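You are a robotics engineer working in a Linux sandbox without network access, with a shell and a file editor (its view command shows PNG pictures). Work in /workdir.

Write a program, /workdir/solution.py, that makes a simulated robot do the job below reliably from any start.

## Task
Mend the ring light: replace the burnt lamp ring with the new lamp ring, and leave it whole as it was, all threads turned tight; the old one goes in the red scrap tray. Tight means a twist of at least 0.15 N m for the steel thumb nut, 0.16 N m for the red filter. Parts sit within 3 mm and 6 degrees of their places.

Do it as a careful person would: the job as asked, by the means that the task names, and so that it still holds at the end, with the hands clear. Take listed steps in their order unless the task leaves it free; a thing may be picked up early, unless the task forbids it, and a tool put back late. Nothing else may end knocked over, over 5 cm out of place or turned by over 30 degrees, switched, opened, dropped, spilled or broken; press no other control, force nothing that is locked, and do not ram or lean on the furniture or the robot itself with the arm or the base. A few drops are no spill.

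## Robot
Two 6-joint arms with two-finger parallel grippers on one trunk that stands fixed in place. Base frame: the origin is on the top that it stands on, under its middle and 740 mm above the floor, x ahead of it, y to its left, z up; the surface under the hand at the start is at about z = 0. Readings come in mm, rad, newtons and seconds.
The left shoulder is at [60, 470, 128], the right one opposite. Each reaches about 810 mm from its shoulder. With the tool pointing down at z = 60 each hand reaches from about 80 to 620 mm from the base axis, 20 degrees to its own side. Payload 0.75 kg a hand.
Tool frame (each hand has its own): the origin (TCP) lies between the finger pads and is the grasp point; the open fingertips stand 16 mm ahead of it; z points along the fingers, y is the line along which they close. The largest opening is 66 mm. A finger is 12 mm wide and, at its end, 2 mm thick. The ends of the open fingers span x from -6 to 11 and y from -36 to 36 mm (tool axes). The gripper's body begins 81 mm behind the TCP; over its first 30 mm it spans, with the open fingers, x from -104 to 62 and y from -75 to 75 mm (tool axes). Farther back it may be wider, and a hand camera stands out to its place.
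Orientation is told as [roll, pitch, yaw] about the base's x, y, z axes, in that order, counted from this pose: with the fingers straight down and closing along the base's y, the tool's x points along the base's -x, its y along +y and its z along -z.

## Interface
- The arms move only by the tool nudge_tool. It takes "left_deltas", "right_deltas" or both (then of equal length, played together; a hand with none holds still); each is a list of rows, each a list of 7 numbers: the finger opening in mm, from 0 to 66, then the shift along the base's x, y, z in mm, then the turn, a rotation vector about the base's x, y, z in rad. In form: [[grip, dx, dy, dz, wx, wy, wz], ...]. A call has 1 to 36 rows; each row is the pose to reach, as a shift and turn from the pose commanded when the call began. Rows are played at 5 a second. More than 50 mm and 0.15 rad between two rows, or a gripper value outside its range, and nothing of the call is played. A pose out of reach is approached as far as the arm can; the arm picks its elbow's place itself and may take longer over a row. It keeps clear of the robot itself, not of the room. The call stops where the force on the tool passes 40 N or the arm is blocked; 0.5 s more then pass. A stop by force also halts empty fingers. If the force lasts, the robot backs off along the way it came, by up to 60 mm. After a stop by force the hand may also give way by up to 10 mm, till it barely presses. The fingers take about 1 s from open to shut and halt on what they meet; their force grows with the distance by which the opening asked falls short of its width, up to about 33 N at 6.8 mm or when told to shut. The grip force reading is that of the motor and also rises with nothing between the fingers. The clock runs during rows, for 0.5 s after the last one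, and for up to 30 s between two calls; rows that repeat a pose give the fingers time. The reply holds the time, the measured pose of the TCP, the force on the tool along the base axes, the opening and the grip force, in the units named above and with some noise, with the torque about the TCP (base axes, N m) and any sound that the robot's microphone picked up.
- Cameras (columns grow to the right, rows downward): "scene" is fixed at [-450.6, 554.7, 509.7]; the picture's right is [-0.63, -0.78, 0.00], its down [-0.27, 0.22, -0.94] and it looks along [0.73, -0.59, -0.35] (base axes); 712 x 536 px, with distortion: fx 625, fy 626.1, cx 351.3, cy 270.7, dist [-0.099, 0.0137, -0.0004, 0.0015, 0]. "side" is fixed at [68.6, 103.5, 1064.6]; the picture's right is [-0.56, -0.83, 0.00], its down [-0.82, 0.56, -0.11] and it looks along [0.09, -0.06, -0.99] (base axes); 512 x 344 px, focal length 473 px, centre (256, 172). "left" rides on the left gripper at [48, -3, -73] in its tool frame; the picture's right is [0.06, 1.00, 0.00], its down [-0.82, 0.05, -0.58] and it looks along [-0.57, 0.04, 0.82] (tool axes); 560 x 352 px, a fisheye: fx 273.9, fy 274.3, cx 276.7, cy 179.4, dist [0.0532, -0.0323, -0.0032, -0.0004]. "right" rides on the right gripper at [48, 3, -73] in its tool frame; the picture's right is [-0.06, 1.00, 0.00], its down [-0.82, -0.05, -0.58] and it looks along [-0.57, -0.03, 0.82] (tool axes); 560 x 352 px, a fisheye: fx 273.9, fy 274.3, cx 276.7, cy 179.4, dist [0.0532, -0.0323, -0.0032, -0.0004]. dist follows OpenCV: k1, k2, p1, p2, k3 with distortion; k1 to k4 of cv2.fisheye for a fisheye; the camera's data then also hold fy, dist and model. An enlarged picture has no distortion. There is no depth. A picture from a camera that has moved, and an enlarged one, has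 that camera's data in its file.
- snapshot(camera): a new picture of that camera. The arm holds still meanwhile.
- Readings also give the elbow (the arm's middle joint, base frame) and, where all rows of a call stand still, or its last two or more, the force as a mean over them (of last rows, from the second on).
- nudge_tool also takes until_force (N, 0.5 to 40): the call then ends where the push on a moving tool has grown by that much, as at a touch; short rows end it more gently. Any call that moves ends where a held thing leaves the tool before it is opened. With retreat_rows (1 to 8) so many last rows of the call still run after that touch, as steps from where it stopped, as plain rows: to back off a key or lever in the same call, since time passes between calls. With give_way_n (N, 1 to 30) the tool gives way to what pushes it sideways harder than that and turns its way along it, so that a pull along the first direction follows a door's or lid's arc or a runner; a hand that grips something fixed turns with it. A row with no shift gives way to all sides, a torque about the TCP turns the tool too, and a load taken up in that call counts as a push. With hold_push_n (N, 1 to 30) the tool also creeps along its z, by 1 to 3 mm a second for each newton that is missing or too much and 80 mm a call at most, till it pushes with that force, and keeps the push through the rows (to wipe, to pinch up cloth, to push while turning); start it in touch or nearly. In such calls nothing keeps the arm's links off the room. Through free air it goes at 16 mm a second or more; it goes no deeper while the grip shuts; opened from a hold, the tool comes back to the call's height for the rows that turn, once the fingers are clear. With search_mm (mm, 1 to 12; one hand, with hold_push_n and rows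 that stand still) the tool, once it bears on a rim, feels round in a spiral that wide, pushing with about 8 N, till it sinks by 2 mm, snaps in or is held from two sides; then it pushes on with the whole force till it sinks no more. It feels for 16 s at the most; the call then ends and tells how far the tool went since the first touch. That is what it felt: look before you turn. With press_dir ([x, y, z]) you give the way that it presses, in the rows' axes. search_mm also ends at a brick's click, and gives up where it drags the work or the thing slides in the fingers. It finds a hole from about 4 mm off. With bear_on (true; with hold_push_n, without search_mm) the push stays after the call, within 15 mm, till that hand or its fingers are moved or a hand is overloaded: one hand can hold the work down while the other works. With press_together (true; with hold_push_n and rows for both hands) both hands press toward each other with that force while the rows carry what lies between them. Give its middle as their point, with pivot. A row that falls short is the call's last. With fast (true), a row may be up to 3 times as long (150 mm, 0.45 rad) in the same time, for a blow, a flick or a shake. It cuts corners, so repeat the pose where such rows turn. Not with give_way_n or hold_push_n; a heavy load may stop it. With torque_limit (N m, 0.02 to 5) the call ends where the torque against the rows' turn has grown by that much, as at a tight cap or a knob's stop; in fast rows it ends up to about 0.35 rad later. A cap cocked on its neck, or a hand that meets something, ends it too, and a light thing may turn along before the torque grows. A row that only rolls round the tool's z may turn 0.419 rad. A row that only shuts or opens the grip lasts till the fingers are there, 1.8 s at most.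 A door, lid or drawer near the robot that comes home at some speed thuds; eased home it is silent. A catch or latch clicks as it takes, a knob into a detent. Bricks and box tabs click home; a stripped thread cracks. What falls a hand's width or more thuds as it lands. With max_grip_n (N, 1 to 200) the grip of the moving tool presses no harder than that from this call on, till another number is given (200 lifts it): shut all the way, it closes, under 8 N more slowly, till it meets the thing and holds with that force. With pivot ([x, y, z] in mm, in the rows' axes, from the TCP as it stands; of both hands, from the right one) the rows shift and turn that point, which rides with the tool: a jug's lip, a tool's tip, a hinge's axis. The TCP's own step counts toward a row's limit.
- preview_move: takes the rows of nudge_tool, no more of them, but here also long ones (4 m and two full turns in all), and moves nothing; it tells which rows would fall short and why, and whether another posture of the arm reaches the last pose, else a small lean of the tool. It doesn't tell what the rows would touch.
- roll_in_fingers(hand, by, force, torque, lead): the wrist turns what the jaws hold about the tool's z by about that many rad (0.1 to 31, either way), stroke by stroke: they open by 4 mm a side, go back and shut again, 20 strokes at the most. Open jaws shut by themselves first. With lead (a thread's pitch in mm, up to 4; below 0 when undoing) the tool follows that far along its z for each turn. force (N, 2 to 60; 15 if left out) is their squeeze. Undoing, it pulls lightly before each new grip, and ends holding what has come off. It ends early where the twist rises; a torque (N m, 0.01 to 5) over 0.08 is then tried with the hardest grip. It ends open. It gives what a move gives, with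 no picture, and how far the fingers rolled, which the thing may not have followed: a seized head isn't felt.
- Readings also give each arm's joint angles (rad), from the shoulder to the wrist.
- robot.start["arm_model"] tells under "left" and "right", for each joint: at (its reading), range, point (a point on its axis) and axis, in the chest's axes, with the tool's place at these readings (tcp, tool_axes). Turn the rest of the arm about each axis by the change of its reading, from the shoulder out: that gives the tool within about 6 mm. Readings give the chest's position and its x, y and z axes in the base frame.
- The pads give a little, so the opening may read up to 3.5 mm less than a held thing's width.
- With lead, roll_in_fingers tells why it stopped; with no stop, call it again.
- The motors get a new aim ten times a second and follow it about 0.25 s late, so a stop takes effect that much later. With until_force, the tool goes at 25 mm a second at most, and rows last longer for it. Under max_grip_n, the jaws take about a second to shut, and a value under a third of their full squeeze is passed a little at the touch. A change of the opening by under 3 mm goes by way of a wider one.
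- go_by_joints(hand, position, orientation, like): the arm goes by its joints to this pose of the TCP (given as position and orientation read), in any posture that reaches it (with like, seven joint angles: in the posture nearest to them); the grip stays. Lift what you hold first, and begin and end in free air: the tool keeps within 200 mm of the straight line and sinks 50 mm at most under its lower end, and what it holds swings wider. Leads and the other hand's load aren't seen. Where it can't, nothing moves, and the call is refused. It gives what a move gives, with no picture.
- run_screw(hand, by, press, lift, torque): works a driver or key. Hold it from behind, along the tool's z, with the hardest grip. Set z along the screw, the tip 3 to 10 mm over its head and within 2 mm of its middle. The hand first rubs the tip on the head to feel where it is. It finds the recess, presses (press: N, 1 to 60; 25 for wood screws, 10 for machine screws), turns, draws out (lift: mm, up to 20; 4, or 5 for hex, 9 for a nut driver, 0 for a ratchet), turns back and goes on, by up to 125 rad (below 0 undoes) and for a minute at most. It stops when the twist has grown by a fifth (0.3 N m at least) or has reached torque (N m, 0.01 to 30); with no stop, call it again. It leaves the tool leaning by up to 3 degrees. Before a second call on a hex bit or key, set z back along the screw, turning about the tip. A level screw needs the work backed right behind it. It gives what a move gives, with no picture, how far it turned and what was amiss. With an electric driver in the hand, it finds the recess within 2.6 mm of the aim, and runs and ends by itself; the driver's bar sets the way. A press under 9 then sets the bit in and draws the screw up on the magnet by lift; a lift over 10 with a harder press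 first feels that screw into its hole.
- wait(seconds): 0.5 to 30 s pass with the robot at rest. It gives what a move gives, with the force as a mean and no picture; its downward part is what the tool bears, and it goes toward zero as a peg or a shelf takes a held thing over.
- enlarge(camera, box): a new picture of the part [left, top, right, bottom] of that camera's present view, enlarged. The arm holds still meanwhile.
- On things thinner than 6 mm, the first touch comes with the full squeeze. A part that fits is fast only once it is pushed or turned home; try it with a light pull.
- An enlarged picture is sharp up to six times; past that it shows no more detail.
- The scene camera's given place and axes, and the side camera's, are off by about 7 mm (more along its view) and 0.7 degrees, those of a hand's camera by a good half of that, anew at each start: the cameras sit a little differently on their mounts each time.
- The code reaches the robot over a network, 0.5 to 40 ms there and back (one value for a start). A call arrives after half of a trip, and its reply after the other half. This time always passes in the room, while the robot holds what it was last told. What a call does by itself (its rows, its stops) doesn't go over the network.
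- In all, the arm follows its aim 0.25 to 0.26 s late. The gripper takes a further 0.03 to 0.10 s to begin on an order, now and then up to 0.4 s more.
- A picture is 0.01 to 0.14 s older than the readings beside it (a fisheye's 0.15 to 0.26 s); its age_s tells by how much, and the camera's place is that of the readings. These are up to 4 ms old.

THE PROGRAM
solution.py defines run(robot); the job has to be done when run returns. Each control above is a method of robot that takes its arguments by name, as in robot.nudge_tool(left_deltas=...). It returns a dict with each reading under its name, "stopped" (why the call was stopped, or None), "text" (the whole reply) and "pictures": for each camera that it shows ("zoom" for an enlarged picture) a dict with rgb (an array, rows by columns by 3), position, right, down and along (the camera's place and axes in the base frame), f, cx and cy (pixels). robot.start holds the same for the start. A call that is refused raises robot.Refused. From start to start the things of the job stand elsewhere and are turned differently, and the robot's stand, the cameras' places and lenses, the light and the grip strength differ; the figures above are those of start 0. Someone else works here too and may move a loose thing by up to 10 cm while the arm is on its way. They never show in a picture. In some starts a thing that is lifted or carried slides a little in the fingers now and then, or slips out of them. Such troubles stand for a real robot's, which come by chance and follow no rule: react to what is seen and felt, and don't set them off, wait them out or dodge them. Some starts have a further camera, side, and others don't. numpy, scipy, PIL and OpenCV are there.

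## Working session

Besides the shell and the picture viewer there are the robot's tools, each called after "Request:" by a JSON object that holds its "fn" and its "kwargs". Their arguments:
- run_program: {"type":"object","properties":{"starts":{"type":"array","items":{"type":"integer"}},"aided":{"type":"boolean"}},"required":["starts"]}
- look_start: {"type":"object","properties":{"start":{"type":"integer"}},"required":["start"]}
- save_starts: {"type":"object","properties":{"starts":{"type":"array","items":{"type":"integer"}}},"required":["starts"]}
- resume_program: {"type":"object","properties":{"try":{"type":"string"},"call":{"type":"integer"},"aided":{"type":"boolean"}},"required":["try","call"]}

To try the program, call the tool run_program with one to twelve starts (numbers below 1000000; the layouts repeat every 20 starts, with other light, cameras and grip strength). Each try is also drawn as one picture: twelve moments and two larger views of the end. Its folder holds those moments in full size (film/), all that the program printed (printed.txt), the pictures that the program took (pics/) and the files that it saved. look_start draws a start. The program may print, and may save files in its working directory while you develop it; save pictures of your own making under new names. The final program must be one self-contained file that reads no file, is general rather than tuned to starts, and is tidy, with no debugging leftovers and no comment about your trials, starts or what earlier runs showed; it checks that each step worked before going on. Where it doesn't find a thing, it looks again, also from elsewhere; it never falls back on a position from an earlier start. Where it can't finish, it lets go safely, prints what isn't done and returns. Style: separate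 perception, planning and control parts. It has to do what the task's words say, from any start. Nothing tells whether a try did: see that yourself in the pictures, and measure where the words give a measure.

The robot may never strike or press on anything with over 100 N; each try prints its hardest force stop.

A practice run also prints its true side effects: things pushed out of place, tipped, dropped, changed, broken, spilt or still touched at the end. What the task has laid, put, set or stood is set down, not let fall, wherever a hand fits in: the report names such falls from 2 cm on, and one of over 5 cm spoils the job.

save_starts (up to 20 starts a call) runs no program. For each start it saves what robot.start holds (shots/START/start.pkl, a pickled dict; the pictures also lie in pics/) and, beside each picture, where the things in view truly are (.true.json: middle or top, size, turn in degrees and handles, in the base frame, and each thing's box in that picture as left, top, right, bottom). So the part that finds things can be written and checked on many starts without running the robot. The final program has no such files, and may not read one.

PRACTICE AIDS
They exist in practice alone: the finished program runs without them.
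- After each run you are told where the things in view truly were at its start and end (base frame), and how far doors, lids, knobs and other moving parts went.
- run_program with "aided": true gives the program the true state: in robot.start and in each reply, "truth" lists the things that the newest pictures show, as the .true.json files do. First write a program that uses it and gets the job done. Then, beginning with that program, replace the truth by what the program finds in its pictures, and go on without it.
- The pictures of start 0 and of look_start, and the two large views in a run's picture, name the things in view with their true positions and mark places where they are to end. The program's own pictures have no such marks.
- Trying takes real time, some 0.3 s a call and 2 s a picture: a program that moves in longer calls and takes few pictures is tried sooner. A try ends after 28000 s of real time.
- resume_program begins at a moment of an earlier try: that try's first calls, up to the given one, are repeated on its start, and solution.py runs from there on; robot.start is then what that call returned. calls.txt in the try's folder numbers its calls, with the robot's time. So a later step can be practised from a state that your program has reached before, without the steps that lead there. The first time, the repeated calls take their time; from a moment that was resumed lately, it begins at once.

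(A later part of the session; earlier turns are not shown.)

```bash
cd /workdir; cat src/c_vision.py src/d_find.py
```

```text
# ======================================================================================
# Perception
# ======================================================================================

class View:
    """A picture with its camera's data."""

    def __init__(self, picture):
        self.rgb = np.ascontiguousarray(picture["rgb"])
        self.focal = np.array([picture["f"], picture.get("fy", picture["f"])])
        self.centre = np.array([picture["cx"], picture["cy"]])
        self.model, self.dist = picture.get("model"), picture.get("dist")
        axes = orthonormal([picture["right"], picture["down"], picture["along"]])
        self.camera = pose(axes, picture["position"])
        self.tone = cv2.GaussianBlur(16 * np.sqrt(self.rgb.astype(np.float32) + 8), (0, 0), 0.8)
        self.smooth = cv2.GaussianBlur(self.rgb.astype(np.float32), (0, 0), 1.2)
        self.blockers, self.table = [], None

    def project(self, Q):
        """The pixels of points given in the camera's frame."""
        if self.model == "fisheye":
            r = np.maximum(np.hypot(Q[:, 0], Q[:, 1]), 1e-9)
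            a = np.minimum(np.arctan2(r, Q[:, 2]), 1.3)
            bent = a * (1 + sum(k * a ** (2 * i + 2) for i, k in enumerate(self.dist)))
            return Q[:, :2] * (bent / r)[:, None] * self.focal + self.centre
        flat = Q[:, :2] / np.maximum(Q[:, 2:], 1)
        if self.model is not None:
            r2 = np.minimum((flat ** 2).sum(1, keepdims=True), 1.5)
            flat = flat * (1 + self.dist[0] * r2 + self.dist[1] * r2 ** 2)
        return flat * self.focal + self.centre

    def shows(self, Q, border=4):
        """Which of these points (camera frame) fall within the picture."""
        u = self.project(Q)
        size = np.array(self.rgb.shape[1::-1])
        ahead = Q[:, 2] > np.maximum(5, 0.56 * np.linalg.norm(Q, axis=1))
        return ahead & (u > border).all(1) & (u < size - 1 - border).all(1)

    def sees(self, Q):
        """Which of these points (camera frame) are shown, and not hidden by the hand or its load."""
        return unhidden(Q, self.shows(Q), self.blockers)

    def edge_peaks(self, pixels, normals, reach):
        """Where, and how strongly, the picture changes along a normal through each pixel."""
        offsets = np.arange(-reach - 2.0, reach + 2.5)
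        tangents = np.c_[-normals[:, 1], normals[:, 0]]
        profile = 0
        for beside in (-2, 0, 2):
            at = (pixels + beside * tangents)[:, None] + offsets[:, None] * normals[:, None]
            profile = profile + cv2.remap(self.tone, at.astype(np.float32), None, cv2.INTER_LINEAR,
                                          borderMode=cv2.BORDER_REPLICATE) / 3
        slope = np.linalg.norm(profile[:, 2:] - profile[:, :-2], axis=2) / 2
        before, here, after = slope[:, :-2], slope[:, 1:-1], slope[:, 2:]
        peak = (here > before) & (here >= after)
        fraction = 0.5 * (before - after) / np.minimum(before - 2 * here + after, -1e-6)
        return offsets[2:-2] + np.where(peak, fraction, 0), np.where(peak, here, 0)


def hidden(points, eye, planes):
    """Which points a convex solid hides from an eye."""
    a = points @ planes[:, :3].T + planes[:, 3]
    b = planes[:, :3] @ eye + planes[:, 3]
    with np.errstate(divide="ignore", invalid="ignore"):
        crossing = a / (a - b)
    enter = np.where(a > b, crossing, -np.inf).max(1)
    leave = np.where(a < b, crossing, np.inf).min(1)
    return (np.maximum(enter, 0.004) < np.minimum(leave, 1)) & ~((a > 0) & (b > 0)).any(1)


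def unhidden(Q, seen, blockers):
    """Which of the seen points (camera frame) no blocker hides."""
    seen = seen.copy()
    for planes in blockers:
        rest = np.flatnonzero(seen)
        seen[rest[hidden(Q[rest], np.zeros(3), planes)]] = False
    return seen


def screens(solids, T):
    """The solids of a thing at T (camera frame), as planes that may hide other things."""
    return [solid.planes @ inv(T) for solid in solids]


def visible_edges(view, solids, T, blockers, step):
    """Edge points of a thing at T (camera frame) that the view shows, with directions and weights."""
    eye = inv(T)[:3, 3]
    found = [(i, *solid.edges(eye, step)) for i, solid in enumerate(solids) if solid.weight]
    owner = np.concatenate([np.full(len(points), i) for i, points, _ in found])
    P, D = (np.concatenate([entry[k] for entry in found]) for k in (1, 2))
    Q = apply(T, P)
    seen = view.shows(Q)
    for i, solid in enumerate(solids):
        others = np.flatnonzero(seen & (owner != i))
        seen[others[hidden(P[others], eye, solid.planes)]] = False
    seen = unhidden(Q, seen, blockers)
    return P[seen], D[seen], np.array([solid.weight for solid in solids])[owner[seen]]


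@dataclass
class Fit:
    """A thing's pose in a camera's frame, the share of its edges found, and the pose's weight."""

    T: np.ndarray
    score: float = 0.0
    information: np.ndarray = None

    def whitener(self, floor):
        covariance = np.linalg.inv(self.information) + np.diag(floor ** 2)
        return np.linalg.cholesky(np.linalg.inv(covariance)).T


FINE = (3, 2, 1.3, 1)
NEAR = (10, 7, 5) + FINE
FAR = (25, 16) + NEAR


def fit_edges(view, solids, expected, sigma, blockers=(), scales=NEAR, pivot=(0, 0, 0),
              start=None, step=2.0):
    """Draws a model onto the picture's edges, from coarse to fine scales (in pixels)."""
    T = expected if start is None else start
    pivot, prior = np.array(pivot, float), np.diag(1 / sigma ** 2)
    for scale in scales:
        P, D, weights = visible_edges(view, solids, T, blockers, step)
        if len(P) < 12:
            return Fit(T)
        Q = apply(T, P)
        pixels = view.project(Q)
        along = view.project(Q + 0.2 * D @ T[:3, :3].T) - pixels
        length = np.maximum(np.linalg.norm(along, axis=1), 1e-9)
        normals = np.c_[along[:, 1], -along[:, 0]] / length[:, None]
        weights = weights * np.minimum(1, length / 0.2 * Q[:, 2] / view.focal[0])
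        offsets, slope = view.edge_peaks(pixels, normals, int(2.5 * scale + 1))
        rank = slope / np.maximum(slope.max(1, keepdims=True), 1e-6)
        strength = slope ** 2 / (slope ** 2 + 25) * np.sqrt(np.minimum(1, rank + 0.05))
        for _ in range(4):
            Q = apply(T, P)
            misses = offsets - ((view.project(Q) - pixels) * normals).sum(1, keepdims=True)
            likely = strength * np.exp(-0.5 * (misses / scale) ** 2)
            total = likely.sum(1)
            residual = (likely * misses).sum(1) / np.maximum(total, 1e-9)
            w = weights * total / (total + 0.15) / (4 * scale ** 2)
            n = normals * view.focal
            pull = np.c_[n, -(n * Q[:, :2]).sum(1) / Q[:, 2]] / Q[:, 2:] @ T[:3, :3]
            J = np.c_[np.cross(P - pivot, pull), pull]
            H = (J.T * w) @ J + prior
            x = np.linalg.solve(H, J.T @ (w * residual) - prior @ gap(expected, T, pivot))
            T = T @ twist(x, pivot)
    return Fit(T, float(likely.max(1) @ weights / weights.sum()), H)


def search_edges(view, solids, expected, sigma, blockers=(), pivot=(0, 0, 0), tries=8, step=2.0):
    """The best of several fits, begun from poses scattered about the expected one."""
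    pivot, dice = np.array(pivot, float), np.random.default_rng(0)
    fits = []
    for k in range(tries):
        start = expected @ twist(dice.normal(size=6) * sigma * 0.7 * (k > 1), pivot)
        scales = (FAR if k % 2 else NEAR)[:-2]
        fits.append(fit_edges(view, solids, expected, sigma, blockers, scales, pivot, start, 1.5 * step))
    best = max(fits, key=lambda fit: fit.score - 0.004 * np.sum((gap(expected, fit.T, pivot) / sigma) ** 2))
    return fit_edges(view, solids, expected, sigma, blockers, FINE[1:], pivot, best.T, step)


class Calibration:
    """Learns from pictures where a hand truly is for given joint readings.

    Its unknowns are the joints' zero errors, the camera's seat on the hand and a shift of the
    whole arm. What they leave unexplained in the last picture is kept as a local correction.
    """

    PRIOR = np.r_[np.full(6, 0.04), spread(0.4, 4), 20, 20, 5]
    PIVOT = np.array([0.0, 0.0, 100.0])

    def __init__(self, arm, mount):
        self.arm, self.nominal_mount = arm, mount
        self.x = np.zeros(15)
        self.fingers, self.sightings, self.local = None, [], np.eye(4)

    @property
    def mount(self):
        return self.nominal_mount @ twist(self.x[6:12])

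    def modelled(self, q, x=None):
        x = self.x if x is None else x
        return shift(*x[12:]) @ self.arm.forward(q + x[:6])

    def tool(self, q):
        return self.local @ self.modelled(q)

    def joints(self, T, near):
        goal = shift(*-self.x[12:]) @ inv(self.local) @ T
        return self.arm.inverse(goal, near + self.x[:6]) - self.x[:6]

    def add_fingers(self, fit):
        self.fingers = fit.T, fit.whitener(spread(0.6, 0.1))
        self.solve()

    def add_sighting(self, q, fit, place):
        """Takes in that a thing whose place is known was seen at joint angles q."""
        if len(self.sightings) < 14 and all(abs(q - old[0]).max() > 0.1 for old in self.sightings):
            self.sightings.append((q, fit.T, fit.whitener(spread(0.2, 0.8)), place))
            self.solve()
        self.local = place @ inv(fit.T) @ inv(self.modelled(q) @ self.mount)

    def solve(self):
        def residuals(x):
            mount = self.nominal_mount @ twist(x[6:12])
            rows = [x / self.PRIOR]
            if self.fingers:
                rows.append(self.fingers[1] @ gap(self.fingers[0], inv(mount)))
            for q, seen, whitener, place in self.sightings:
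                rows.append(whitener @ gap(seen, inv(self.modelled(q, x) @ mount) @ place, self.PIVOT))
            return np.concatenate(rows)

        self.x = least_squares(residuals, self.x, x_scale=self.PRIOR, loss="soft_l1", f_scale=2.5,
                               max_nfev=12).x


# Hue (degrees), saturation, and brightness against the table's, once the colour cast is taken out.
TABLE_COLOUR = np.array([170.0, 155.0, 128.0])
COLOURS = {"red": ((-25, 14), (0.1, 1), (0.25, 9)),
           "brown": ((5, 34), (0.33, 0.85), (0.08, 0.75)),
           "gold": ((32, 60), (0.52, 1), (0.5, 9)),
           "green": ((85, 175), (0.25, 1), (0.15, 9)),
           "blue": ((195, 255), (0.22, 1), (0.2, 9)),
           "white": ((-180, 360), (0, 0.15), (0.75, 9)),
           "black": ((-180, 360), (0, 0.4), (0, 0.85)),
           "steel": ((-180, 360), (0, 0.33), (0, 9))}


def table_colour(view):
    """The table's colour in a picture that shows little else below the camera."""
    height, width = view.rgb.shape[:2]
    return np.median(view.rgb[:height // 3, width // 5:-width // 5].reshape(-1, 3), axis=0)


def colours_at(view, Q):
    """The colours of points (camera frame), as shares of the table's colour."""
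    columns, rows = np.round(view.project(Q)).astype(int).T
    return view.smooth[rows, columns] / view.table


def has_colour(view, Q, colour):
    """Which of these points (camera frame) have this colour."""
    rgb = np.float32(colours_at(view, Q) * TABLE_COLOUR / TABLE_COLOUR[0])
    hsv = cv2.cvtColor(rgb[None], cv2.COLOR_RGB2HSV)[0]
    hsv[:, 0] -= 360 * (hsv[:, 0] > 300)
    low, high = np.array(COLOURS[colour]).T
    return ((hsv >= low) & (hsv <= high)).all(1)


def colour_share(view, Q, colour, blockers=()):
    """The share of those points (camera frame) in view that have this colour."""
    Q = Q[unhidden(Q, view.sees(Q), blockers)]
    return has_colour(view, Q, colour).mean() if len(Q) >= 8 else 0.0


def looks_bare(view, Q):
    """Which of these points (camera frame) have the colour of the table, lit or in shadow."""
    shade = np.log(colours_at(view, Q) + 0.01)
    level = shade.mean(1)
    return (abs(shade - level[:, None]).max(1) < 0.055) & (level > -0.75) & (level < 0.4)


def face_points(thing):
    """Points spread over a thing's top face."""
    radii = np.interp([0.25, 0.5, 0.75], [0, 1], [thing.bore, thing.width / 2])
    return lifted(np.concatenate([circle((0, 0), radius, 30)[0] for radius in radii]), thing.height)


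class Overhead:
    """The edges in a view, redrawn from straight above and true to scale at one height."""

    def __init__(self, view, height):
        eye = view.camera[:3, 3]
        self.cell = max(0.7, (eye[2] - height) / view.focal[0])
        count = int(0.7 * (eye[2] - height) / self.cell)
        self.corner = eye[:2] - 2 * count * self.cell
        coarse = self.corner + (np.indices((count, count)).reshape(2, -1).T * 4 + 1.5) * self.cell
        Q = apply(inv(view.camera), lifted(coarse, height))
        size = (4 * count, 4 * count)
        pixels = cv2.resize(np.float32(view.project(Q)).reshape(count, count, 2), size)
        seen = cv2.resize(np.float32(view.sees(Q)).reshape(count, count), size) > 0.99
        picture = cv2.remap(view.tone, pixels, None, cv2.INTER_LINEAR, borderMode=cv2.BORDER_REPLICATE)
        gx, gy = (cv2.Sobel(picture, -1, *order, scale=1 / 8) for order in ((0, 1), (1, 0)))
        doubled = np.dstack([(gx * gx - gy * gy).sum(2), 2 * (gx * gy).sum(2)])
        energy = (gx * gx + gy * gy).sum(2)
        self.edges = cv2.GaussianBlur(doubled * (seen / (energy + 12))[..., None], (0, 0), 0.8)

    def match(self, points, directions):
        """For each cell, how well an outline that is centred there agrees with the edges."""
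        cells = np.round(points / self.cell).astype(int)
        half = abs(cells).max()
        angle = 2 * np.arctan2(directions[:, 0], -directions[:, 1])
        score = 0
        for channel, wave in enumerate((np.cos(angle), np.sin(angle))):
            kernel = np.zeros((2 * half + 1, 2 * half + 1), np.float32)
            np.add.at(kernel, tuple((cells + half).T), wave / len(wave))
            score = score + cv2.filter2D(self.edges[..., channel], -1, kernel, borderType=cv2.BORDER_CONSTANT)
        return score


def propose(view, thing, level, count=8):
    """Poses at which the outline of a thing that stands at this level might lie."""
    overhead = Overhead(view, level + thing.height)
    found = [solid.edges(UP * 1e5, 2 * overhead.cell) for solid in thing.solids()]
    points, directions = (np.concatenate(column) for column in zip(*found))
    on_top = points[:, 2] > thing.height - 0.01
    yaws = [0.0] if thing.round else np.arange(0, math.pi, math.pi / 36)
    scores = np.array([overhead.match(*(a[on_top] @ turn(UP * yaw).T[:, :2] for a in (points, directions)))
                       for yaw in yaws])
    best = scores.max(0)
    peaks = np.argwhere((best > 0.15) & (best == ndimage.maximum_filter(best, int(12 / overhead.cell))))
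    peaks = sorted(map(tuple, peaks), key=lambda peak: -best[peak])[:count]
    return [standing((*(overhead.corner + np.array(peak) * overhead.cell), level),
                     yaws[scores[:, peak[0], peak[1]].argmax()]) for peak in peaks]


def find_loose(view, thing, level=0.0, wanted=lambda p: True):
    """The pose of a thing that lies flat at this level and at a wanted place, or None.

    Where it was last seen is tried too, and is preferred.
    """
    guesses = [(guess, 0.0) for guess in propose(view, thing, level)]
    guesses += [] if thing.place is None else [(at_height(thing.place, level), 0.1)]
    sigma = np.r_[0.012, 0.012, 0.01 if thing.round else 0.1, 4, 4, 1.5]
    best, best_score = None, 0.0
    for guess, bonus in guesses:
        expected = inv(view.camera) @ guess
        face = apply(expected, face_points(thing))
        if not wanted(guess[:3, 3]) or colour_share(view, face, thing.colour) < 0.3:
            continue
        fit = fit_edges(view, thing.solids(), expected, sigma, view.blockers, NEAR[2:],
                        (0, 0, thing.height), step=1.2)
        if fit.score > max(best_score - bonus, 0.42):
            found = view.camera @ fit.T
            best, best_score = standing((*found[:2, 3], level), yaw_of(found)), fit.score
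    return best


def beyond_outline(solid, x, eye, points):
    """How far points of the table lie outside what a solid at x (place and yaw) hides from an eye."""
    corners = np.r_[lifted(solid.outline, solid.z0), lifted(solid.outline, solid.z1)]
    rays = apply(standing((*x[:2], 0), x[2]), corners) - eye
    sides = ConvexHull(eye[:2] - rays[:, :2] * eye[2] / rays[:, 2:]).equations
    return (points @ sides[:, :2].T + sides[:, 2]).max(1)


def find_tray(view, tray, wanted):
    """The pose at which the tray's outline best parts its colour from bare table, or None.

    Where it was last seen is tried too, and is preferred.
    """
    eye, body = view.camera[:3, 3], tray.solids()[0]
    cell, shape = eye[2] / 130, (360, 360)
    ground = (np.indices(shape).reshape(2, -1).T - 180) * cell + eye[:2]
    Q = apply(inv(view.camera), lifted(ground, 0))
    seen = view.sees(Q)
    red, bare = seen.copy(), seen.copy()
    red[seen], bare[seen] = has_colour(view, Q[seen], tray.colour), looks_bare(view, Q[seen])
    blobs = ndimage.label(ndimage.binary_opening(red.reshape(shape), iterations=2))[0].ravel()
    areas = np.bincount(blobs)[1:] * cell ** 2
    for blob in 1 + np.argsort(-areas)[:(areas > 2000).sum()]:
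        middle = ground[blobs == blob].mean(0)
        near = ((blobs > 0) | bare) & (np.linalg.norm(ground - middle, axis=1) < 140)
        points, labels = ground[near], np.where(bare[near], 1, -1)
        starts = [np.r_[middle, yaw] for yaw in np.arange(4) * math.pi / 4]
        starts += [] if tray.place is None else [np.r_[tray.place[:2, 3], yaw_of(tray.place)]]
        fits = [least_squares(lambda x: np.tanh(beyond_outline(body, x, eye, points) / 3) - labels,
                              start, x_scale=(1, 1, 0.02), ftol=1e-3) for start in starts]
        x = fits[np.argmin([fit.cost * (0.7 if k == 4 else 1) for k, fit in enumerate(fits)])].x
        inside = seen & (beyond_outline(body, x, eye, ground) < 0)
        filled = red[inside].sum()
        if filled > max(4000 / cell ** 2, 12 * bare[inside].sum(), inside.sum() / 2) and wanted(np.r_[x[:2], 0]):
            return standing((*x[:2], 0), x[2])
    return None


def find_held(view, part, expected):
    """The fit of a part between the fingers (camera frame), or None. A slight tilt counts as none."""
    def fit_with(tilt, scales):
        sigma = np.r_[np.radians([tilt, 0.3, 0.5 if part.round else 1.5]), 1.5, 3, 3]
        return fit_edges(view, part.solids(), expected, sigma, view.fingers, scales,
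                         (0, 0, part.height / 2), step=1.0)

    level, free = fit_with(0.2, NEAR), fit_with(8, FAR)
    fit = free if free.score > level.score + 0.03 else level
    return fit if fit.score > 0.4 else None


def find_on_light(view, part, light, others, lifts):
    """How far above its seat a part sits on the light (camera frame), or None if it is not there."""
    seat, blockers = light @ shift(*part.seat), view.blockers + screens(light_solids(others), light)
    sigma = np.r_[0.008, 0.008, 0.004, 0.4, 0.4, 3]
    fits = [fit_edges(view, part.solids(foot=False), seat @ shift(0, 0, lift), sigma, blockers, NEAR[2:],
                      (0, 0, part.height), step=1.0) for lift in lifts]
    for fit in sorted(fits, key=lambda fit: -fit.score):
        lift = apply(inv(seat) @ fit.T, UP * part.height)[2] - part.height
        colour = colour_share(view, apply(fit.T, face_points(part)), part.colour, blockers)
        if fit.score > 0.42 and colour > 0.2 and lift > -2.5:
            return max(lift, 0.0)
    return None


def find_light(view, parts):
    """The fit of the whole light under the red filter, or None if the view doesn't show it."""
    cap, solids = parts[-1], light_solids(parts)
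    top = np.add(cap.seat, UP * cap.height)
    for guess in propose(view, cap, cap.seat[2], count=20):
        if colour_share(view, apply(inv(view.camera) @ guess, face_points(cap)), cap.colour) < 0.4:
            continue
        guesses = [inv(view.camera) @ guess @ standing(np.negative(cap.seat), yaw)
                   for yaw in np.arange(-0.5, 0.5, 1 / 8) * math.pi]
        fits = [fit_edges(view, solids, T, spread(5, 12), view.blockers, NEAR[:-2], top, step=4) for T in guesses]
        fit = search_edges(view, solids, max(fits, key=lambda f: f.score).T, spread(3, 5), view.blockers, top)
        if fit.score > 0.5 and tilt_of(view.camera @ fit.T) < 0.2:
            return fit
    return None
```

```bash
cd /workdir; cat src/dd_plan.py src/e_hand.py
```

```text
# ======================================================================================
# Planning
# ======================================================================================

TRAVEL = 170.0      # at this height of the TCP, a held part clears the light
HOVER = 62.0        # from this height of the TCP, a thing on the table is looked at
GAP = 14.0          # the open fingers are this much wider than a part


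class Table:
    """What is known of the table top: where it is bare, and how high things stand on it."""

    CELL = 3.0
    CORNER = np.array([-180.0, -630.0])
    SHAPE = (300, 420)
    # What is not known is taken to rise from where the bare table ends, like a card that leans back.
    SLOPES = np.array([1.5, 6.0])

    def __init__(self):
        self.bare = np.zeros(self.SHAPE, bool)
        self.points = lifted(self.CORNER + np.indices(self.SHAPE).reshape(2, -1).T * self.CELL, 0)

    def update(self, view, light):
        """Takes in a view. Only a steep look, past the light, can show that a place is taken."""
        eye, bare = view.camera[:3, 3], self.bare.reshape(-1)
        slant = np.linalg.norm(self.points - eye * [1, 1, 0], axis=1) / eye[2]
        cells = np.flatnonzero(slant < 1.4)
        Q = apply(inv(view.camera), self.points[cells])
        seen = view.sees(Q)
        cells, Q = cells[seen], Q[seen]
        free = looks_bare(view, Q)
        steep = unhidden(Q, slant[cells] < 0.6, screens([block(35, 65, 0, 140)], inv(view.camera) @ light))
        bare[cells[free | steep]] = free[free | steep]

    def open_ground(self):
        """The bare cells, without specks, and without small patches such as those on a print."""
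        bare = ~ndimage.binary_opening(~self.bare, np.ones((3, 3)), border_value=1)
        patches = ndimage.label(ndimage.binary_opening(bare, np.ones((6, 6))))[0]
        return (patches > 0) & (np.bincount(patches.ravel())[patches] >= 600)

    def lies_open(self, p, width):
        """Whether bare table has been seen round a place, as it is not round a printed picture."""
        cells = np.round((circle(p[:2], 0.7 * width + 22, 40)[0] - self.CORNER) / self.CELL).astype(int)
        inside = ((cells >= 0) & (cells < self.SHAPE)).all(1)
        return self.open_ground()[tuple(cells[inside].T)].sum() >= 12

    def covered(self, solid, T, margin):
        """The cells under a solid that stands at T."""
        near = np.flatnonzero(abs(self.points - T[:3, 3]).max(1) < 110)
        walls = solid.planes[:-2]
        inside = (apply(inv(T), self.points[near])[:, :2] @ walls[:, :2].T + walls[:, 3] < margin).all(1)
        return np.unravel_index(near[inside], self.SHAPE)

    def heights(self, standing_solids, hollows, absent):
        """The height of each cell. The arguments list (solid, pose); a hollow is cut down to its top."""
        known = np.zeros(self.SHAPE)
        for solid, T in absent:
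            self.bare[self.covered(solid, T, 14)] = True
        for solid, T in standing_solids:
            self.bare[self.covered(solid, T, 14)] = True
            cells = self.covered(solid, T, 1)
            known[cells] = np.maximum(known[cells], T[2, 3] + solid.z1)
        for solid, T in hollows:
            known[self.covered(solid, T, -1)] = solid.z1
        unknown = ndimage.distance_transform_edt(~self.open_ground(), self.CELL * self.SLOPES)
        return np.maximum(known, unknown)


class Room:
    """The free space above the table at one moment."""

    LAYER = 4.0

    def __init__(self, heights):
        self.heights = heights
        self.distances = np.array([cv2.distanceTransform(np.uint8(heights <= z), cv2.DIST_L2, 5)
                                   for z in np.arange(0, 220, self.LAYER)])

    def distance(self, points):
        """How far each point is, sideways, from anything that stands nearly as high or higher."""
        cells = np.round((points[..., :2] - Table.CORNER) / Table.CELL).astype(int)
        cells = np.clip(cells, 0, np.array(Table.SHAPE) - 1)
        layers = np.clip((points[..., 2] - 2) // self.LAYER, 0, len(self.distances) - 1).astype(int)
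        return (self.distances[layers, cells[..., 0], cells[..., 1]] - 0.5) * Table.CELL

    def clearance(self, T, opening):
        """The free space round a gripper at T, and so on its way straight up from there."""
        return self.distance(apply(T, gripper_points(opening))).min()


@dataclass
class Grasp:
    """A thing's pose on the table, and its pose in the frame of the tool that holds it there."""

    place: np.ndarray
    grip: np.ndarray

    @property
    def tool(self):
        return self.place @ inv(self.grip)


def plan_grasp(hand, room, thing, place, liked_yaw, grips=None, margin=2):
    """How to hold a thing at a place: with room round the tool, upright, and near a liked yaw."""
    if hand.spare_reach(place[:3, 3] + UP * HOVER) < 8:
        return None
    if thing.round:
        yaws = liked_yaw + np.radians(np.arange(-90, 270, 10))
    else:
        yaws = yaw_of(place) + np.array([0] if thing.tilt else [0, math.pi])
    options = []
    for rank, grip in enumerate(grips or thing.grasps()):
        for yaw in yaws:
            grasp = Grasp(standing(place[:3, 3], yaw), grip)
            clearance = room.clearance(grasp.tool, min(WIDEST, thing.width + GAP))
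            merit = min(clearance, 25) + 1.5 * min(clearance, 10)
            merit -= 2 * abs(wrap(yaw_of(grasp.tool) - liked_yaw))
            if clearance > margin:
                options.append((merit - 17 * (rank > 0) - rank, grasp))
    for _, grasp in sorted(options, key=lambda option: -option[0]):
        height = TRAVEL if tilt_of(grasp.grip) > 0.15 else HOVER
        if hand.attains(grasp.tool) and hand.attains(at_height(grasp.tool, height)):
            return grasp
    return None


def plan_parking(hands, others, room, part, light, liked_yaw, avoid=()):
    """A free place near the light at which all these hands can hold a part.

    Places that the other hands reach too are kept for passing things on.
    """
    points = lifted(np.mgrid[60:480:10, -420:421:10].reshape(2, -1).T, 0)
    free = room.distance(points) - (55 if part.kind == "clamp" else part.width / 2 + 15)
    spare = np.min([hand.spare_reach(points + UP * HOVER) for hand in hands], axis=0)
    inward = np.min([np.linalg.norm((points - hand.shoulder)[:, :2], axis=1) for hand in hands], axis=0)
    away = np.linalg.norm(points - light[:3, 3], axis=1)
    allowed = (free > 6) & (spare > 12) & (inward > 210) & (away > 115)
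    for p in avoid:
        allowed &= np.linalg.norm(points - p, axis=1) > 60
    cost = abs(away - 160) + 6 * np.maximum(0, 25 - free) + 3 * np.maximum(0, 70 - spare)
    cost += np.maximum(0, 300 - inward)
    for hand in others:
        cost += 90 * (hand.spare_reach(points + UP * HOVER) > -20)
    holds = [(hand, hand.grip) for hand in hands if hand.load] + [(hand, part.grasps()[0]) for hand in hands]
    turns = np.arange(8) * math.pi / 4 if part.tilt and not part.round else [0]
    for margin in (16, 9):
        for i in [i for i in np.argsort(cost) if allowed[i]][:300:2]:
            for place in [standing(points[i], liked_yaw + math.pi / 2 + angle) for angle in turns]:
                if all(plan_grasp(hand, room, part, place, liked_yaw, [grip], margin) for hand, grip in holds):
                    return place
    raise Trouble(f"there is no free place for the {part.name}")


def plan_route(hand, goal):
    """Poses that lead up to the travel height, across, and down to a goal, all within reach.

    A leaning tool backs away from what it leans from before it turns.
    """
    def rise(T):
        back = shift(*T[:2, 2] * -120 * (tilt_of(T) > 0.15), 0)
        return [at_height(T, max(T[2, 3], min(TRAVEL, hand.ceiling(T)))),
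                hand.drawn_in(back @ at_height(T, max(T[2, 3], TRAVEL)))]

    if apart(goal, hand.tool) < 12 and np.linalg.norm(hand.miss(goal)[1]) < 0.2:
        return [goal]
    return rise(hand.tool) + rise(goal)[::-1] + [goal]


def survey_poses(hand):
    """Poses from which a hand's camera overlooks its side of the table."""
    side = np.sign(hand.shoulder[1])
    views = ((200, 110, 290, -35), (290, 210, 320, 0), (100, 220, 320, 0), (270, 20, 290, 0),
             (190, 60, 290, -150), (20, 200, 300, -120), (330, 420, 300, 0))
    return [pointing_down((x, side * y, z), side * math.radians(yaw)) for x, y, z, yaw in views]


def sighting_poses(hand, target, heights):
    """Poses from which a hand's camera sees a target from three sides."""
    towards = target - hand.shoulder
    yaws = math.atan2(towards[1], towards[0]) + np.array([0, -0.8, 0.8])
    return [hand.drawn_in(at_height(pointing_down(target - 45 * heading(yaw), yaw), z), 25)
            for yaw, z in zip(yaws, heights)]


# ======================================================================================
# Control: one hand
# ======================================================================================

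class Hand:
    """Moves one hand to true poses, allowing for its joints' sag, friction and play.

    The robot takes rows as steps from the pose that it was last told, so that pose is kept
    here as the aim. It lies off the reading by the sag, and ahead of it by the stiction.
    """

    STICTION = np.radians([0.18, 0.2, 0.46, 0.19, 0.22, 0.11])  # a joint trails its aim by this
    PLAY = np.radians([0.1, 0.05, 0.05, 0.14, 0.06, 0.07])      # a link trails its motor by this
    SLIGHT = np.radians([0.02, 0.05, 0.05, 0.06, 0.06, 0.1])    # not worth a move
    LOADING = np.radians([0, 0.0014, 0, 0, 0, 0])   # more stiction for each mm of the arm's lever
    CLOSE_UP = [137, 0, 417, 280]

    def __init__(self, robot, side):
        self.robot, self.side = robot, side
        self.arm = Kinematics(robot.start, side)
        self.motors, self.slack, self.sag = None, np.zeros(6), np.zeros(6)
        self.opening, self.load, self.grip, self.table = WIDEST, None, None, None
        self.read(robot.start)
        self.lens = View(robot.start["pictures"][side])
        mount = inv(self.reading) @ self.lens.camera
        self.calibration, self.aim = Calibration(self.arm, mount), self.reading

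    def call(self, control, **arguments):
        try:
            return getattr(self.robot, control)(**arguments)
        except self.robot.Refused as refusal:
            raise Trouble(f"the robot refused: {refusal}") from None

    def read(self, reply):
        def get(name):
            return np.array(reply[f"{self.side}_{name}"], float)

        R = Rotation.from_euler("xyz", get("orientation")).as_matrix() @ DOWN
        self.reading = pose(R, get("position"))
        motors = self.arm.inverse(self.reading, get("joint angles")[Kinematics.JOINTS])
        if self.motors is not None:
            self.slack = np.clip(self.slack - (motors - self.motors), -self.PLAY, self.PLAY)
        self.motors, self.stopped = motors, reply.get("stopped")
        self.width, self.force, self.moment = float(get("width")), get("contact_force"), get("moment")

    @property
    def joints(self):
        return self.motors + self.slack

    @property
    def tool(self):
        return self.calibration.tool(self.joints)

    @property
    def position(self):
        return self.tool[:3, 3]

    @property
    def camera(self):
        return self.tool @ self.calibration.mount

    @property
    def shoulder(self):
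        return self.arm.shoulder + self.calibration.x[12:]

    def spare_reach(self, p):
        """How much farther the arm could stretch with the tool pointing down at p."""
        return self.arm.span - np.linalg.norm(p + UP * self.arm.hand_length - self.shoulder, axis=-1)

    def stretch(self, T):
        """The way from the shoulder to the wrist, with the tool at T."""
        return apply(T, (0, 0, -self.arm.hand_length)) - self.shoulder

    def attains(self, T):
        """Whether a pose is within reach, not too near the shoulder, and off the joints' stops."""
        if self.ceiling(T) < T[2, 3] or np.linalg.norm(self.stretch(T)[:2]) < 150:
            return False
        q, (low, high) = self.joints_for(T), self.arm.limits.T
        return q[4] > 0.3 and abs(q[5]) < 2.8 and ((low + 0.03 < q) & (q < high - 0.03)).all()

    def ceiling(self, T):
        """The greatest height that the tool reaches straight above T."""
        x, y, z = self.stretch(T)
        return T[2, 3] - z + math.sqrt(max((self.arm.span - 4) ** 2 - x * x - y * y, 0))

    def drawn_in(self, T, spare=4):
        """The pose at the height of T that is nearest to it and within reach."""
        x, y, z = self.stretch(T)
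        excess = max(0, 1 - math.sqrt((self.arm.span - spare) ** 2 - z * z) / math.hypot(x, y))
        return shift(-x * excess, -y * excess, 0) @ T

    def holds(self, part):
        return self.opening == 0 and abs(self.width - part.width) < 4

    def holds_well(self):
        """Whether the load still sits deep and straight between the fingers."""
        x = gap(self.load.grasp(), self.grip, UP * self.load.hold)
        bite = self.load.height - self.load.hold + x[5]
        return not self.load.tilt and bite > 2.5 and np.linalg.norm(x[:2]) < 0.15 and abs(x[4]) < 7

    def last_joint(self, p, yaws):
        """The last joint's angle with the tool pointing down at p, for each yaw."""
        return wrap(self.joints_for(pointing_down(p, 0))[5] - self.arm.clockwise[5] * np.asarray(yaws))

    def box_about(self, p):
        """A small part of the camera's view, round a place."""
        middle = self.lens.project(apply(inv(self.camera), [p]))[0]
        corner = np.clip(middle - 64, 0, np.array(self.lens.rgb.shape[1::-1]) - 128).astype(int)
        return np.r_[corner, corner + 128].tolist()

    def picture(self, close=True, about=None):
        """A picture from the hand's camera: enlarged about the fingertips or a place, or its whole view."""
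        if close:
            box = self.CLOSE_UP if about is None else self.box_about(about)
            view = View(self.call("enlarge", camera=self.side, box=box)["pictures"]["zoom"])
        else:
            view = View(self.call("snapshot", camera=self.side)["pictures"][self.side])
        if self.table is None and not close:
            self.table = table_colour(view)
        view.camera, view.table, view.joints = self.camera, self.table, self.joints
        view.fingers = [planes @ self.calibration.mount for planes in finger_hulls(self.width)]
        view.blockers = list(view.fingers)
        if self.load:
            view.blockers += screens(self.load.solids(), inv(self.calibration.mount) @ self.grip)
        return view

    def fix_aim(self):
        """Makes the aim known, by sending the hand to where it is."""
        aim = self.reading
        angles = Rotation.from_matrix(aim[:3, :3] @ DOWN).as_euler("xyz")
        self.read(self.call("go_by_joints", hand=self.side, position=aim[:3, 3].tolist(),
                            orientation=angles.tolist()))
        self.aim = aim

    def stiction(self, q):
        return self.STICTION + self.LOADING * self.arm.lever(q)

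    def aim_for(self, q):
        """The aim that holds the motors at q. The shoulder sags the more, the more it is loaded."""
        return self.arm.forward(q + self.sag - 2 * self.LOADING * (self.arm.lever(q) - 200))

    def play(self, steps):
        """Leads the aim through (motor angles, opening) steps, in as many calls as they need."""
        goals = [(self.aim_for(q), opening) for q, opening in steps]
        while goals:
            rows, T = [], self.aim
            while goals and len(rows) < 36:
                x, opening = gap(T, goals[0][0]), goals[0][1]
                only_rolls = np.linalg.norm(x[:2]) < 0.001 and np.linalg.norm(x[3:]) < 0.5
                swing = np.linalg.norm(x[:3]) / (0.41 if only_rolls else 0.145)
                count = math.ceil(max(1, swing, np.linalg.norm(x[3:]) / 48))
                T = T @ twist(x / count) if count > 1 else goals.pop(0)[0]
                rows.append(np.r_[opening, (T - self.aim)[:3, 3], turn_vector((T @ inv(self.aim))[:3, :3])])
            reply = self.call("nudge_tool", **{f"{self.side}_deltas": np.array(rows).tolist()})
            self.read(reply)
            self.aim, self.opening = T, opening
            if "out of reach" in reply["text"]:
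                self.aim = self.aim_for(self.motors)
            if self.stopped:
                self.aim = self.reading
                raise Trouble(self.stopped)

    def drive(self, path, learn=True):
        """Leads the links through closely spaced joint angles, and leaves the joints relaxed."""
        steps, links, ways = [], self.joints, np.zeros(6)
        for following in path:
            moving = abs(following - links) * math.sqrt(len(path)) > self.SLIGHT
            ways = np.where(moving, np.sign(following - links), ways)
            links = following
            motors = np.where(ways != 0, links + ways * self.PLAY, self.motors)
            steps.append((motors + ways * self.stiction(motors), self.opening))
        self.play(steps + [steps[-1], (motors, self.opening)])
        if learn:
            self.sag += 0.4 * np.clip(motors - self.motors, -0.02, 0.02)

    def joints_for(self, goal):
        """The joint angles at a true pose, with the last joint within half a turn of its middle."""
        near = self.joints - self.arm.clockwise * wrap(yaw_of(goal) - yaw_of(self.tool))
        q = self.calibration.joints(goal, near)
        return np.r_[q[:5], wrap(q[5])]

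    def move(self, *goals, pace=30.0, learn=True):
        """Straight moves through true poses, at most pace mm a row."""
        start, first, path = self.tool, self.joints, []
        for goal in goals:
            last, way = self.joints_for(goal), goal[:3, 3] - start[:3, 3]
            if np.linalg.norm(way) < 1 and abs(last - first).max() < 0.02 and goal is not goals[-1]:
                continue
            spin = wrap(yaw_of(goal) - yaw_of(start))
            lean = turn_vector((turn(UP * spin) @ start[:3, :3]).T @ goal[:3, :3])
            count = math.ceil(max(1, np.linalg.norm(way) / pace, abs(last - first).max() / 0.12))
            q = first
            for t in np.arange(1, count + 1) / count:
                R = turn(UP * spin * t) @ start[:3, :3] @ turn(lean * t)
                q = self.calibration.joints(pose(R, start[:3, 3] + way * t), q)
                path.append(np.r_[q[:5], first[5] + (last[5] - first[5]) * t])
            start, first = goal, last
        self.drive(path, learn)

    def joint_step(self, way, spin=(0, 0, 0), free=(0, 1, 3, 4, 5)):
        """The change of the free joints that shifts the fingertips, and turns them as far as it can."""
        T, axes, points = self.arm.chain(self.joints + self.calibration.x[:6])
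        J = np.r_[axes.T * 30, np.cross(axes, apply(T, (0, 0, TIP)) - points).T]
        change = np.zeros(6)
        change[list(free)] = np.linalg.lstsq(J[:, free], np.r_[np.multiply(spin, 30), way], rcond=None)[0]
        return change

    def miss(self, goal):
        """The shift of the fingertips and the turn that are missing to a true pose."""
        tool = self.tool
        return apply(goal, (0, 0, TIP)) - apply(tool, (0, 0, TIP)), turn_vector(goal[:3, :3] @ tool[:3, :3].T)

    def settle(self, goal, within=0.6, pace=30.0, tries=5):
        """Moves to a true pose. The last bit is left to the joints that stick the least."""
        for _ in range(tries):
            way, spin = self.miss(goal)
            high = abs(way[2]) > within + 1
            if np.linalg.norm(way[:2]) < within and not high and np.linalg.norm(spin) < 0.012 * (within + 1):
                return True
            if np.linalg.norm(way) > 4 or np.linalg.norm(spin) > 0.012 * (within + 1):
                self.move(goal, pace=pace)
            else:
                self.drive([self.joints + self.joint_step(way * [1, 1, high], spin)])
        return False

    def touch_down(self, goal):
        """Lowers the load, the last bit step by step, until it bears. False if that is above the goal."""
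        self.move(shift(0, 0, 5) @ goal, pace=5, learn=False)
        for height in range(3, -12, -2):
            if self.force[2] > 4.5 or self.miss(goal)[0][2] > 1.5:
                break
            self.move(shift(0, 0, height) @ goal, learn=False)
        return self.miss(goal)[0][2] > -5.5

    def jaws(self, opening):
        self.play([(self.motors, min(opening, WIDEST))] * 2)

    def strain(self, push):
        """The motor angles that press down (above 0) or pull up by so many mm past the stiction."""
        change = self.joint_step((0, 0, -push), free=range(6))
        ways = np.sign(change) * (abs(change) > self.SLIGHT)
        return self.motors + change + ways * self.stiction(self.motors)

    def roll(self, angle, opening, push=0.0, last_push=0.0):
        """Sets the jaws, then turns the hand clockwise about its own axis while it presses or pulls."""
        count = math.ceil(abs(angle) / 0.4)
        during, after = self.strain(push), self.strain(last_push)
        steps = [(self.motors, self.opening), (self.motors, opening)] if opening != self.opening else []
        steps += [(during, opening)] * (push != 0 and opening != self.opening)
        steps += [(during + self.arm.clockwise * angle * (i + 1) / count, opening) for i in range(count)]
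        self.play(steps + [(after + self.arm.clockwise * angle, opening)] * 2)

    def pulls_free(self, height):
        """Goes on pulling at what is gripped. True if it follows, well above where the hand was."""
        for _ in range(4):
            if self.force[2] < -10 or self.position[2] > height + 7:
                break
            self.play([(self.strain(-5), 0)] * 3)
        return self.position[2] > height + 7

    def rise(self, height):
        self.move(at_height(self.tool, height), pace=12, learn=False)

    def twist_felt(self):
        """The torque with which the work resists a clockwise turn."""
        return -float(self.moment @ self.reading[:3, 2])
```

```bash
cd /workdir; sed -n 1,330p src/f_job.py
```

```text
# ======================================================================================
# Control: the job
# ======================================================================================

class Bench:
    """What is where: the light, the parts on it, and the things that lie loose."""

    def __init__(self):
        self.parts = list_parts()
        self.mounted = list(self.parts)
        self.new_ring = replace(self.parts[0], name="new lamp ring", colour="green")
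        self.tray = Thing("scrap tray", "tray", "red", 100, 28)
        self.light, self.mast, self.table = None, np.eye(4), Table()

    def loose(self):
        return [thing for thing in (*self.parts, self.new_ring, self.tray) if thing.place is not None]

    def seat(self, part):
        return self.light @ shift(*part.seat)

    def room(self, without=None):
        solids = [(solid, self.mast) for solid in MAST]
        solids += [(solid, self.light) for solid in light_solids(self.mounted)]
        absent = []
        for thing in self.loose():
            (absent if thing is without else solids).append((replace(thing, tilt=0).solids()[0], thing.place))
        hollows = [(block(*TRAY_INSIDE, 0, 0), self.tray.place)] if self.tray.place is not None else []
        return Room(self.table.heights(solids, hollows, absent))

    def in_tray(self, p):
        return self.tray.place is not None and (abs(apply(inv(self.tray.place), p)[:2]) < TRAY_INSIDE).all()

    def could_be(self, thing, p):
        """Whether a thing seen at p lies on the table, and is not a known part or the hole in one."""
        parts = [other for other in self.loose() if other is not thing and self.tray not in (thing, other)]
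        alone = all(apart(other.place, shift(*p)) > 0.4 * (thing.width + other.width) for other in parts)
        return alone and self.table.lies_open(p, thing.width)


class Looking:
    """Moves the hands about, and keeps the bench and the hands' calibration up to date."""

    def __init__(self, robot):
        self.hands = [Hand(robot, "left"), Hand(robot, "right")]
        self.bench = Bench()

    def other(self, hand):
        return self.hands[hand is self.hands[0]]

    def nearest(self, p):
        return max(self.hands, key=lambda hand: hand.spare_reach(p))

    def rest(self, hand):
        goal = pointing_down((270, math.copysign(440, hand.shoulder[1]), 260), 0)
        if apart(goal, hand.tool) > 60:
            hand.move(*plan_route(hand, goal))

    def travel(self, hand, goal, within=3.0):
        """Takes a hand over everything to a pose, with the other hand out of the way."""
        self.rest(self.other(hand))
        hand.move(*plan_route(hand, goal))
        if not hand.settle(goal, within, tries=3) and np.linalg.norm(hand.miss(goal)[0]) > within + 8:
            hand.fix_aim()
            raise Trouble(f"the {hand.side} hand does not get to {goal[:3, 3].round()}")

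    def survey(self):
        """Finds the light, calibrates both hands on it, and finds the new ring and the tray."""
        bench = self.bench
        for hand in self.hands:
            hand.fix_aim()
        self.seek_light()
        for hand in self.hands:
            self.calibrate(hand)
            for T in survey_poses(hand)[:3]:
                self.travel(hand, T, 15)
                self.overlook(hand, [thing for thing in (bench.tray, bench.new_ring) if thing.place is None
                                     or apart(thing.place, hand.camera) < 150])
        bench.mast = shift(*np.mean([hand.calibration.x[12:14] for hand in self.hands], axis=0), 0)
        for thing in (bench.tray, bench.new_ring):
            if thing.place is None:
                self.search(thing)

    def seek_light(self):
        for hand in self.hands:
            for T in survey_poses(hand):
                self.travel(hand, T, 15)
                view = hand.picture(close=False)
                fit = find_light(view, self.bench.parts)
                if fit:
                    seen = view.camera @ fit.T
                    self.bench.light = standing(apply(seen, UP * 60) * [1, 1, 0], wrap(yaw_of(seen), math.pi))
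                    hand.calibration.add_sighting(view.joints, fit, self.bench.light)
                    return
        raise Trouble("the ring light was not found")

    def calibrate(self, hand):
        for k, T in enumerate(sighting_poses(hand, self.bench.light[:3, 3], (230, 195, 180))):
            self.travel(hand, T, 8)
            if k == 0:
                self.overlook(hand, [], chart=False)
                view = hand.picture()
                hand.calibration.add_fingers(fit_edges(
                    view, finger_edges(hand.width), inv(hand.calibration.mount), spread(0.4, 4), scales=FAR))
            self.sight_light(hand, spread(4, 12) if k == 0 else spread(1.5, 5), tries=24 if k == 0 else 6)

    def overlook(self, hand, wanted, chart=True):
        """Takes a wide picture, charts the table in it, and notes where wanted things lie."""
        view = hand.picture(close=False)
        if chart:
            self.bench.table.update(view, self.bench.light)
        for thing in wanted:
            found = self.find(view, thing)
            thing.place = thing.place if found is None else found

    def find(self, view, thing):
        def wanted(p):
            return self.bench.could_be(thing, p) and self.nearest(p).spare_reach(p) > 0

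        if thing is self.bench.tray:
            return find_tray(view, thing, wanted)
        found = find_loose(view, thing, 0.0, wanted)
        if found is not None and self.bench.in_tray(found[:3, 3]):
            return find_loose(view, thing, TRAY_FLOOR, wanted)
        return found

    def sight_light(self, hand, sigma=spread(0.5, 3), tries=0):
        """Looks at the light, and corrects by it where the hand is and how it holds its load."""
        view = hand.picture()
        if hand.load:
            self.check_grip(hand, view)
        solids, expected = light_solids(self.bench.mounted), inv(view.camera) @ self.bench.light
        fit = fit_edges(view, solids, expected, sigma, view.blockers, pivot=Calibration.PIVOT)
        if tries or fit.score < 0.5:
            fit = search_edges(view, solids, expected, np.maximum(sigma, spread(1, 4)), view.blockers,
                               Calibration.PIVOT, tries or 8)
        if fit.score < 0.42:
            raise Trouble("the light does not look as it should")
        hand.calibration.add_sighting(view.joints, fit, self.bench.light)
        view.camera = hand.camera
        return view

    def check_grip(self, hand, view):
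        """Measures how the load sits in the fingers."""
        part, mount = hand.load, hand.calibration.mount
        if part.tilt and hand.holds(part):
            return
        fit = find_held(view, part, inv(mount) @ hand.grip) if hand.holds(part) else None
        if fit is None:
            raise Trouble(f"the {part.name} is not in the fingers")
        hand.grip = mount @ fit.T
        view.blockers = view.fingers + screens(part.solids(), fit.T)

    def sight_part(self, hand, part, lifts):
        """Looks for a part on the light, near these lifts. Returns its lift, or None."""
        others = [other for other in self.bench.mounted if other is not part]
        view = self.sight_light(hand)
        return find_on_light(view, part, inv(view.camera) @ self.bench.light, others, lifts)

    def sight_loose(self, hand, part):
        """Looks for a loose part under the fingers, and elsewhere if it is not there."""
        found = self.find(hand.picture(), part)
        if found is None:
            self.search(part)
        else:
            part.place = found
        return found is not None

    def look_round(self, thing):
        """Looks from three sides at where a thing seems to lie. Its place is dropped if it does not."""
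        p = thing.place[:3, 3]
        hand, seen = self.nearest(p), False
        for T in sighting_poses(hand, p, [200] * 3):
            with suppress(Trouble):
                self.travel(hand, T, 15)
                view = hand.picture(close=False)
                self.bench.table.update(view, self.bench.light)
                found = self.find(view, thing)
                if found is not None and apart(found, thing.place) < 15:
                    thing.place, seen = found, True
        if not seen:
            thing.place = None

    def search(self, thing):
        """Looks for a thing: round where it was last known, then over the whole table."""
        thing.lost_at = last = thing.lost_at if thing.place is None else thing.place[:3, 3]
        thing.place = None
        first = self.hands[0] if last is None else self.nearest(last)
        poses = [] if last is None else [(first, T) for T in sighting_poses(first, last, [250] * 3)]
        poses += [(hand, T) for hand in (first, self.other(first)) for T in survey_poses(hand)]
        for hand, T in poses:
            with suppress(Trouble):
                self.travel(hand, T, 15)
                self.overlook(hand, [thing])
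            if thing.place is not None:
                self.look_round(thing)
            if thing.place is not None:
                return
        raise Trouble(f"the {thing.name} was not found")


class Job(Looking):
    """Takes the light apart and puts it together again."""

    SNUG = 0.13         # N m: a thread has met its seat
    TIGHT = 0.2         # N m: what the threads need, and the wrist's own friction

    def hand_at_light(self, part):
        return self.nearest(self.bench.seat(part)[:3, 3])

    def cross_yaw(self, hand):
        """The yaw at which the fingers close across the light, clear of its posts."""
        yaws = yaw_of(self.bench.light) + np.array([-1, 1]) * math.pi / 2
        return yaws[abs(hand.last_joint(self.bench.light[:3, 3] + UP * 140, yaws)).argmin()]

    def stroke(self, hand, part):
        """The yaw at which a clockwise stroke on a threaded part begins, and the stroke's length."""
        if part.kind == "filter":
            return self.cross_yaw(hand) + 0.8, 1.6
        middle = hand.last_joint(self.bench.seat(part)[:3, 3] + UP * 25, 0.0) * hand.arm.clockwise[5]
        return middle + 2.65, 5.3

    def on_seat(self, part, yaw, lift):
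        """The pose of a part on or above its seat, turned for a tool with this yaw."""
        return standing(self.bench.seat(part)[:3, 3] + UP * lift, yaw + math.pi / 2)

    # ---- loose parts

    def grip(self, hand, part, grip):
        hand.jaws(0)
        if not hand.holds(part):
            hand.jaws(part.width + GAP)
            raise Trouble(f"the fingers missed the {part.name}")
        hand.load, hand.grip = part, grip

    def let_go(self, hand, opening):
        hand.jaws(opening)
        hand.load = None

    def pick_up(self, hand, part):
        """Looks at a loose part and lifts it. Returns the grasp, or None if it lies elsewhere."""
        liked = self.cross_yaw(hand)
        for height, within, stray in ((HOVER, 4, 20), (TIP + part.height + 9, 1.5, 5)):
            grasp = plan_grasp(hand, self.bench.room(part), part, part.place, liked)
            if grasp is None:
                return None
            self.travel(hand, at_height(grasp.tool, height), within)
            if height == HOVER:
                hand.jaws(part.width + GAP)
            if not self.sight_loose(hand, part) or apart(part.place, grasp.place) > stray:
                return None
            liked = yaw_of(grasp.tool)
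        skew = 0.0 if part.round else wrap(yaw_of(part.place) - yaw_of(grasp.place), math.pi)
        grasp.place = standing(part.place[:3, 3], yaw_of(grasp.place) + skew)
        hand.settle(grasp.tool, 1.2, pace=6, tries=3)
        self.grip(hand, part, grasp.grip)
        part.place, part.fallen = None, part.tilt > 0
        if part.tilt:
            hand.grip = part.tip_up(hand.grip)
        hand.rise(hand.position[2] + 35)
        self.check_grip(hand, hand.picture())
        return grasp

    def fetch(self, hand, part):
        """Gets a loose part well into a hand.

        If only the other hand gets at it, or only a leaning one, it is first moved to a better place.
        """
        for _ in range(10):
            holder = next((h for h in self.hands if h.load is part), None)
            if holder is hand and hand.holds_well():
                return
            if holder:
                self.park(holder, {holder if part.tilt else hand, holder})
            if part.place is None:
                self.search(part)
            room = self.bench.room(part)
            able = [h for h in (hand, self.other(hand)) if plan_grasp(h, room, part, part.place, 0)]
            if not able:
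                self.look_round(part)
                raise Trouble(f"no hand can get at the {part.name}")
            grasp = self.pick_up(able[0], part)
            if grasp and not part.tilt and tilt_of(grasp.grip) < 0.15 and not able[0].holds_well():
                self.lower_to(able[0], grasp.place)
        raise Trouble(f"the {part.name} could not be picked up")

    def lower_to(self, hand, place):
        """Lowers the load until it stands at a place. False if it meets something on the way."""
        part = hand.load
        self.check_grip(hand, hand.picture())
        goal = place @ inv(hand.grip)
        hand.move(shift(0, 0, 20) @ goal, pace=15)
        if not hand.touch_down(goal):
            hand.rise(HOVER)
            return False
        stands = hand.tool @ hand.grip
        part.place = standing(np.r_[stands[:2, 3], place[2, 3]], yaw_of(stands))
        self.let_go(hand, part.width + 11)
        hand.rise(HOVER)
        self.sight_loose(hand, part)
        return True

    def park(self, hand, users):
        """Sets the load down on a free place where the users can take it up again."""
        part, liked, taken = hand.load, self.cross_yaw(hand), []
        others = [h for h in self.hands if h not in users]
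        for _ in range(5):
            place = plan_parking(users, others, self.bench.room(), part, self.bench.light, liked, taken)
            taken.append(place[:3, 3])
            grasp = plan_grasp(hand, self.bench.room(), part, place, liked, [hand.grip])
            self.travel(hand, hand.drawn_in(at_height(grasp.tool @ shift(-48, 0, 0), TRAVEL)), 12)
            self.overlook(hand, [])
            room = self.bench.room()
            grasp = plan_grasp(hand, room, part, place, yaw_of(grasp.tool), [hand.grip])
            if grasp and room.distance(place[:3, 3]) > part.width / 2 + 8:
                self.travel(hand, at_height(grasp.tool, HOVER), 4)
                if self.lower_to(hand, grasp.place):
                    return
        raise Trouble(f"the {part.name} could not be set down")

    def scrap(self, part):
        """Sets a part down in the tray."""
        tray = self.bench.tray
        for _ in range(6):
            if part.place is not None and self.bench.in_tray(part.place[:3, 3]):
                return
            if tray.place is None:
                self.empty_hands(self.hands)
                self.search(tray)
            above = tray.place[:3, 3] + UP * 90
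            hand = next((h for h in self.hands if h.load and h.spare_reach(above) > 8), None)
```

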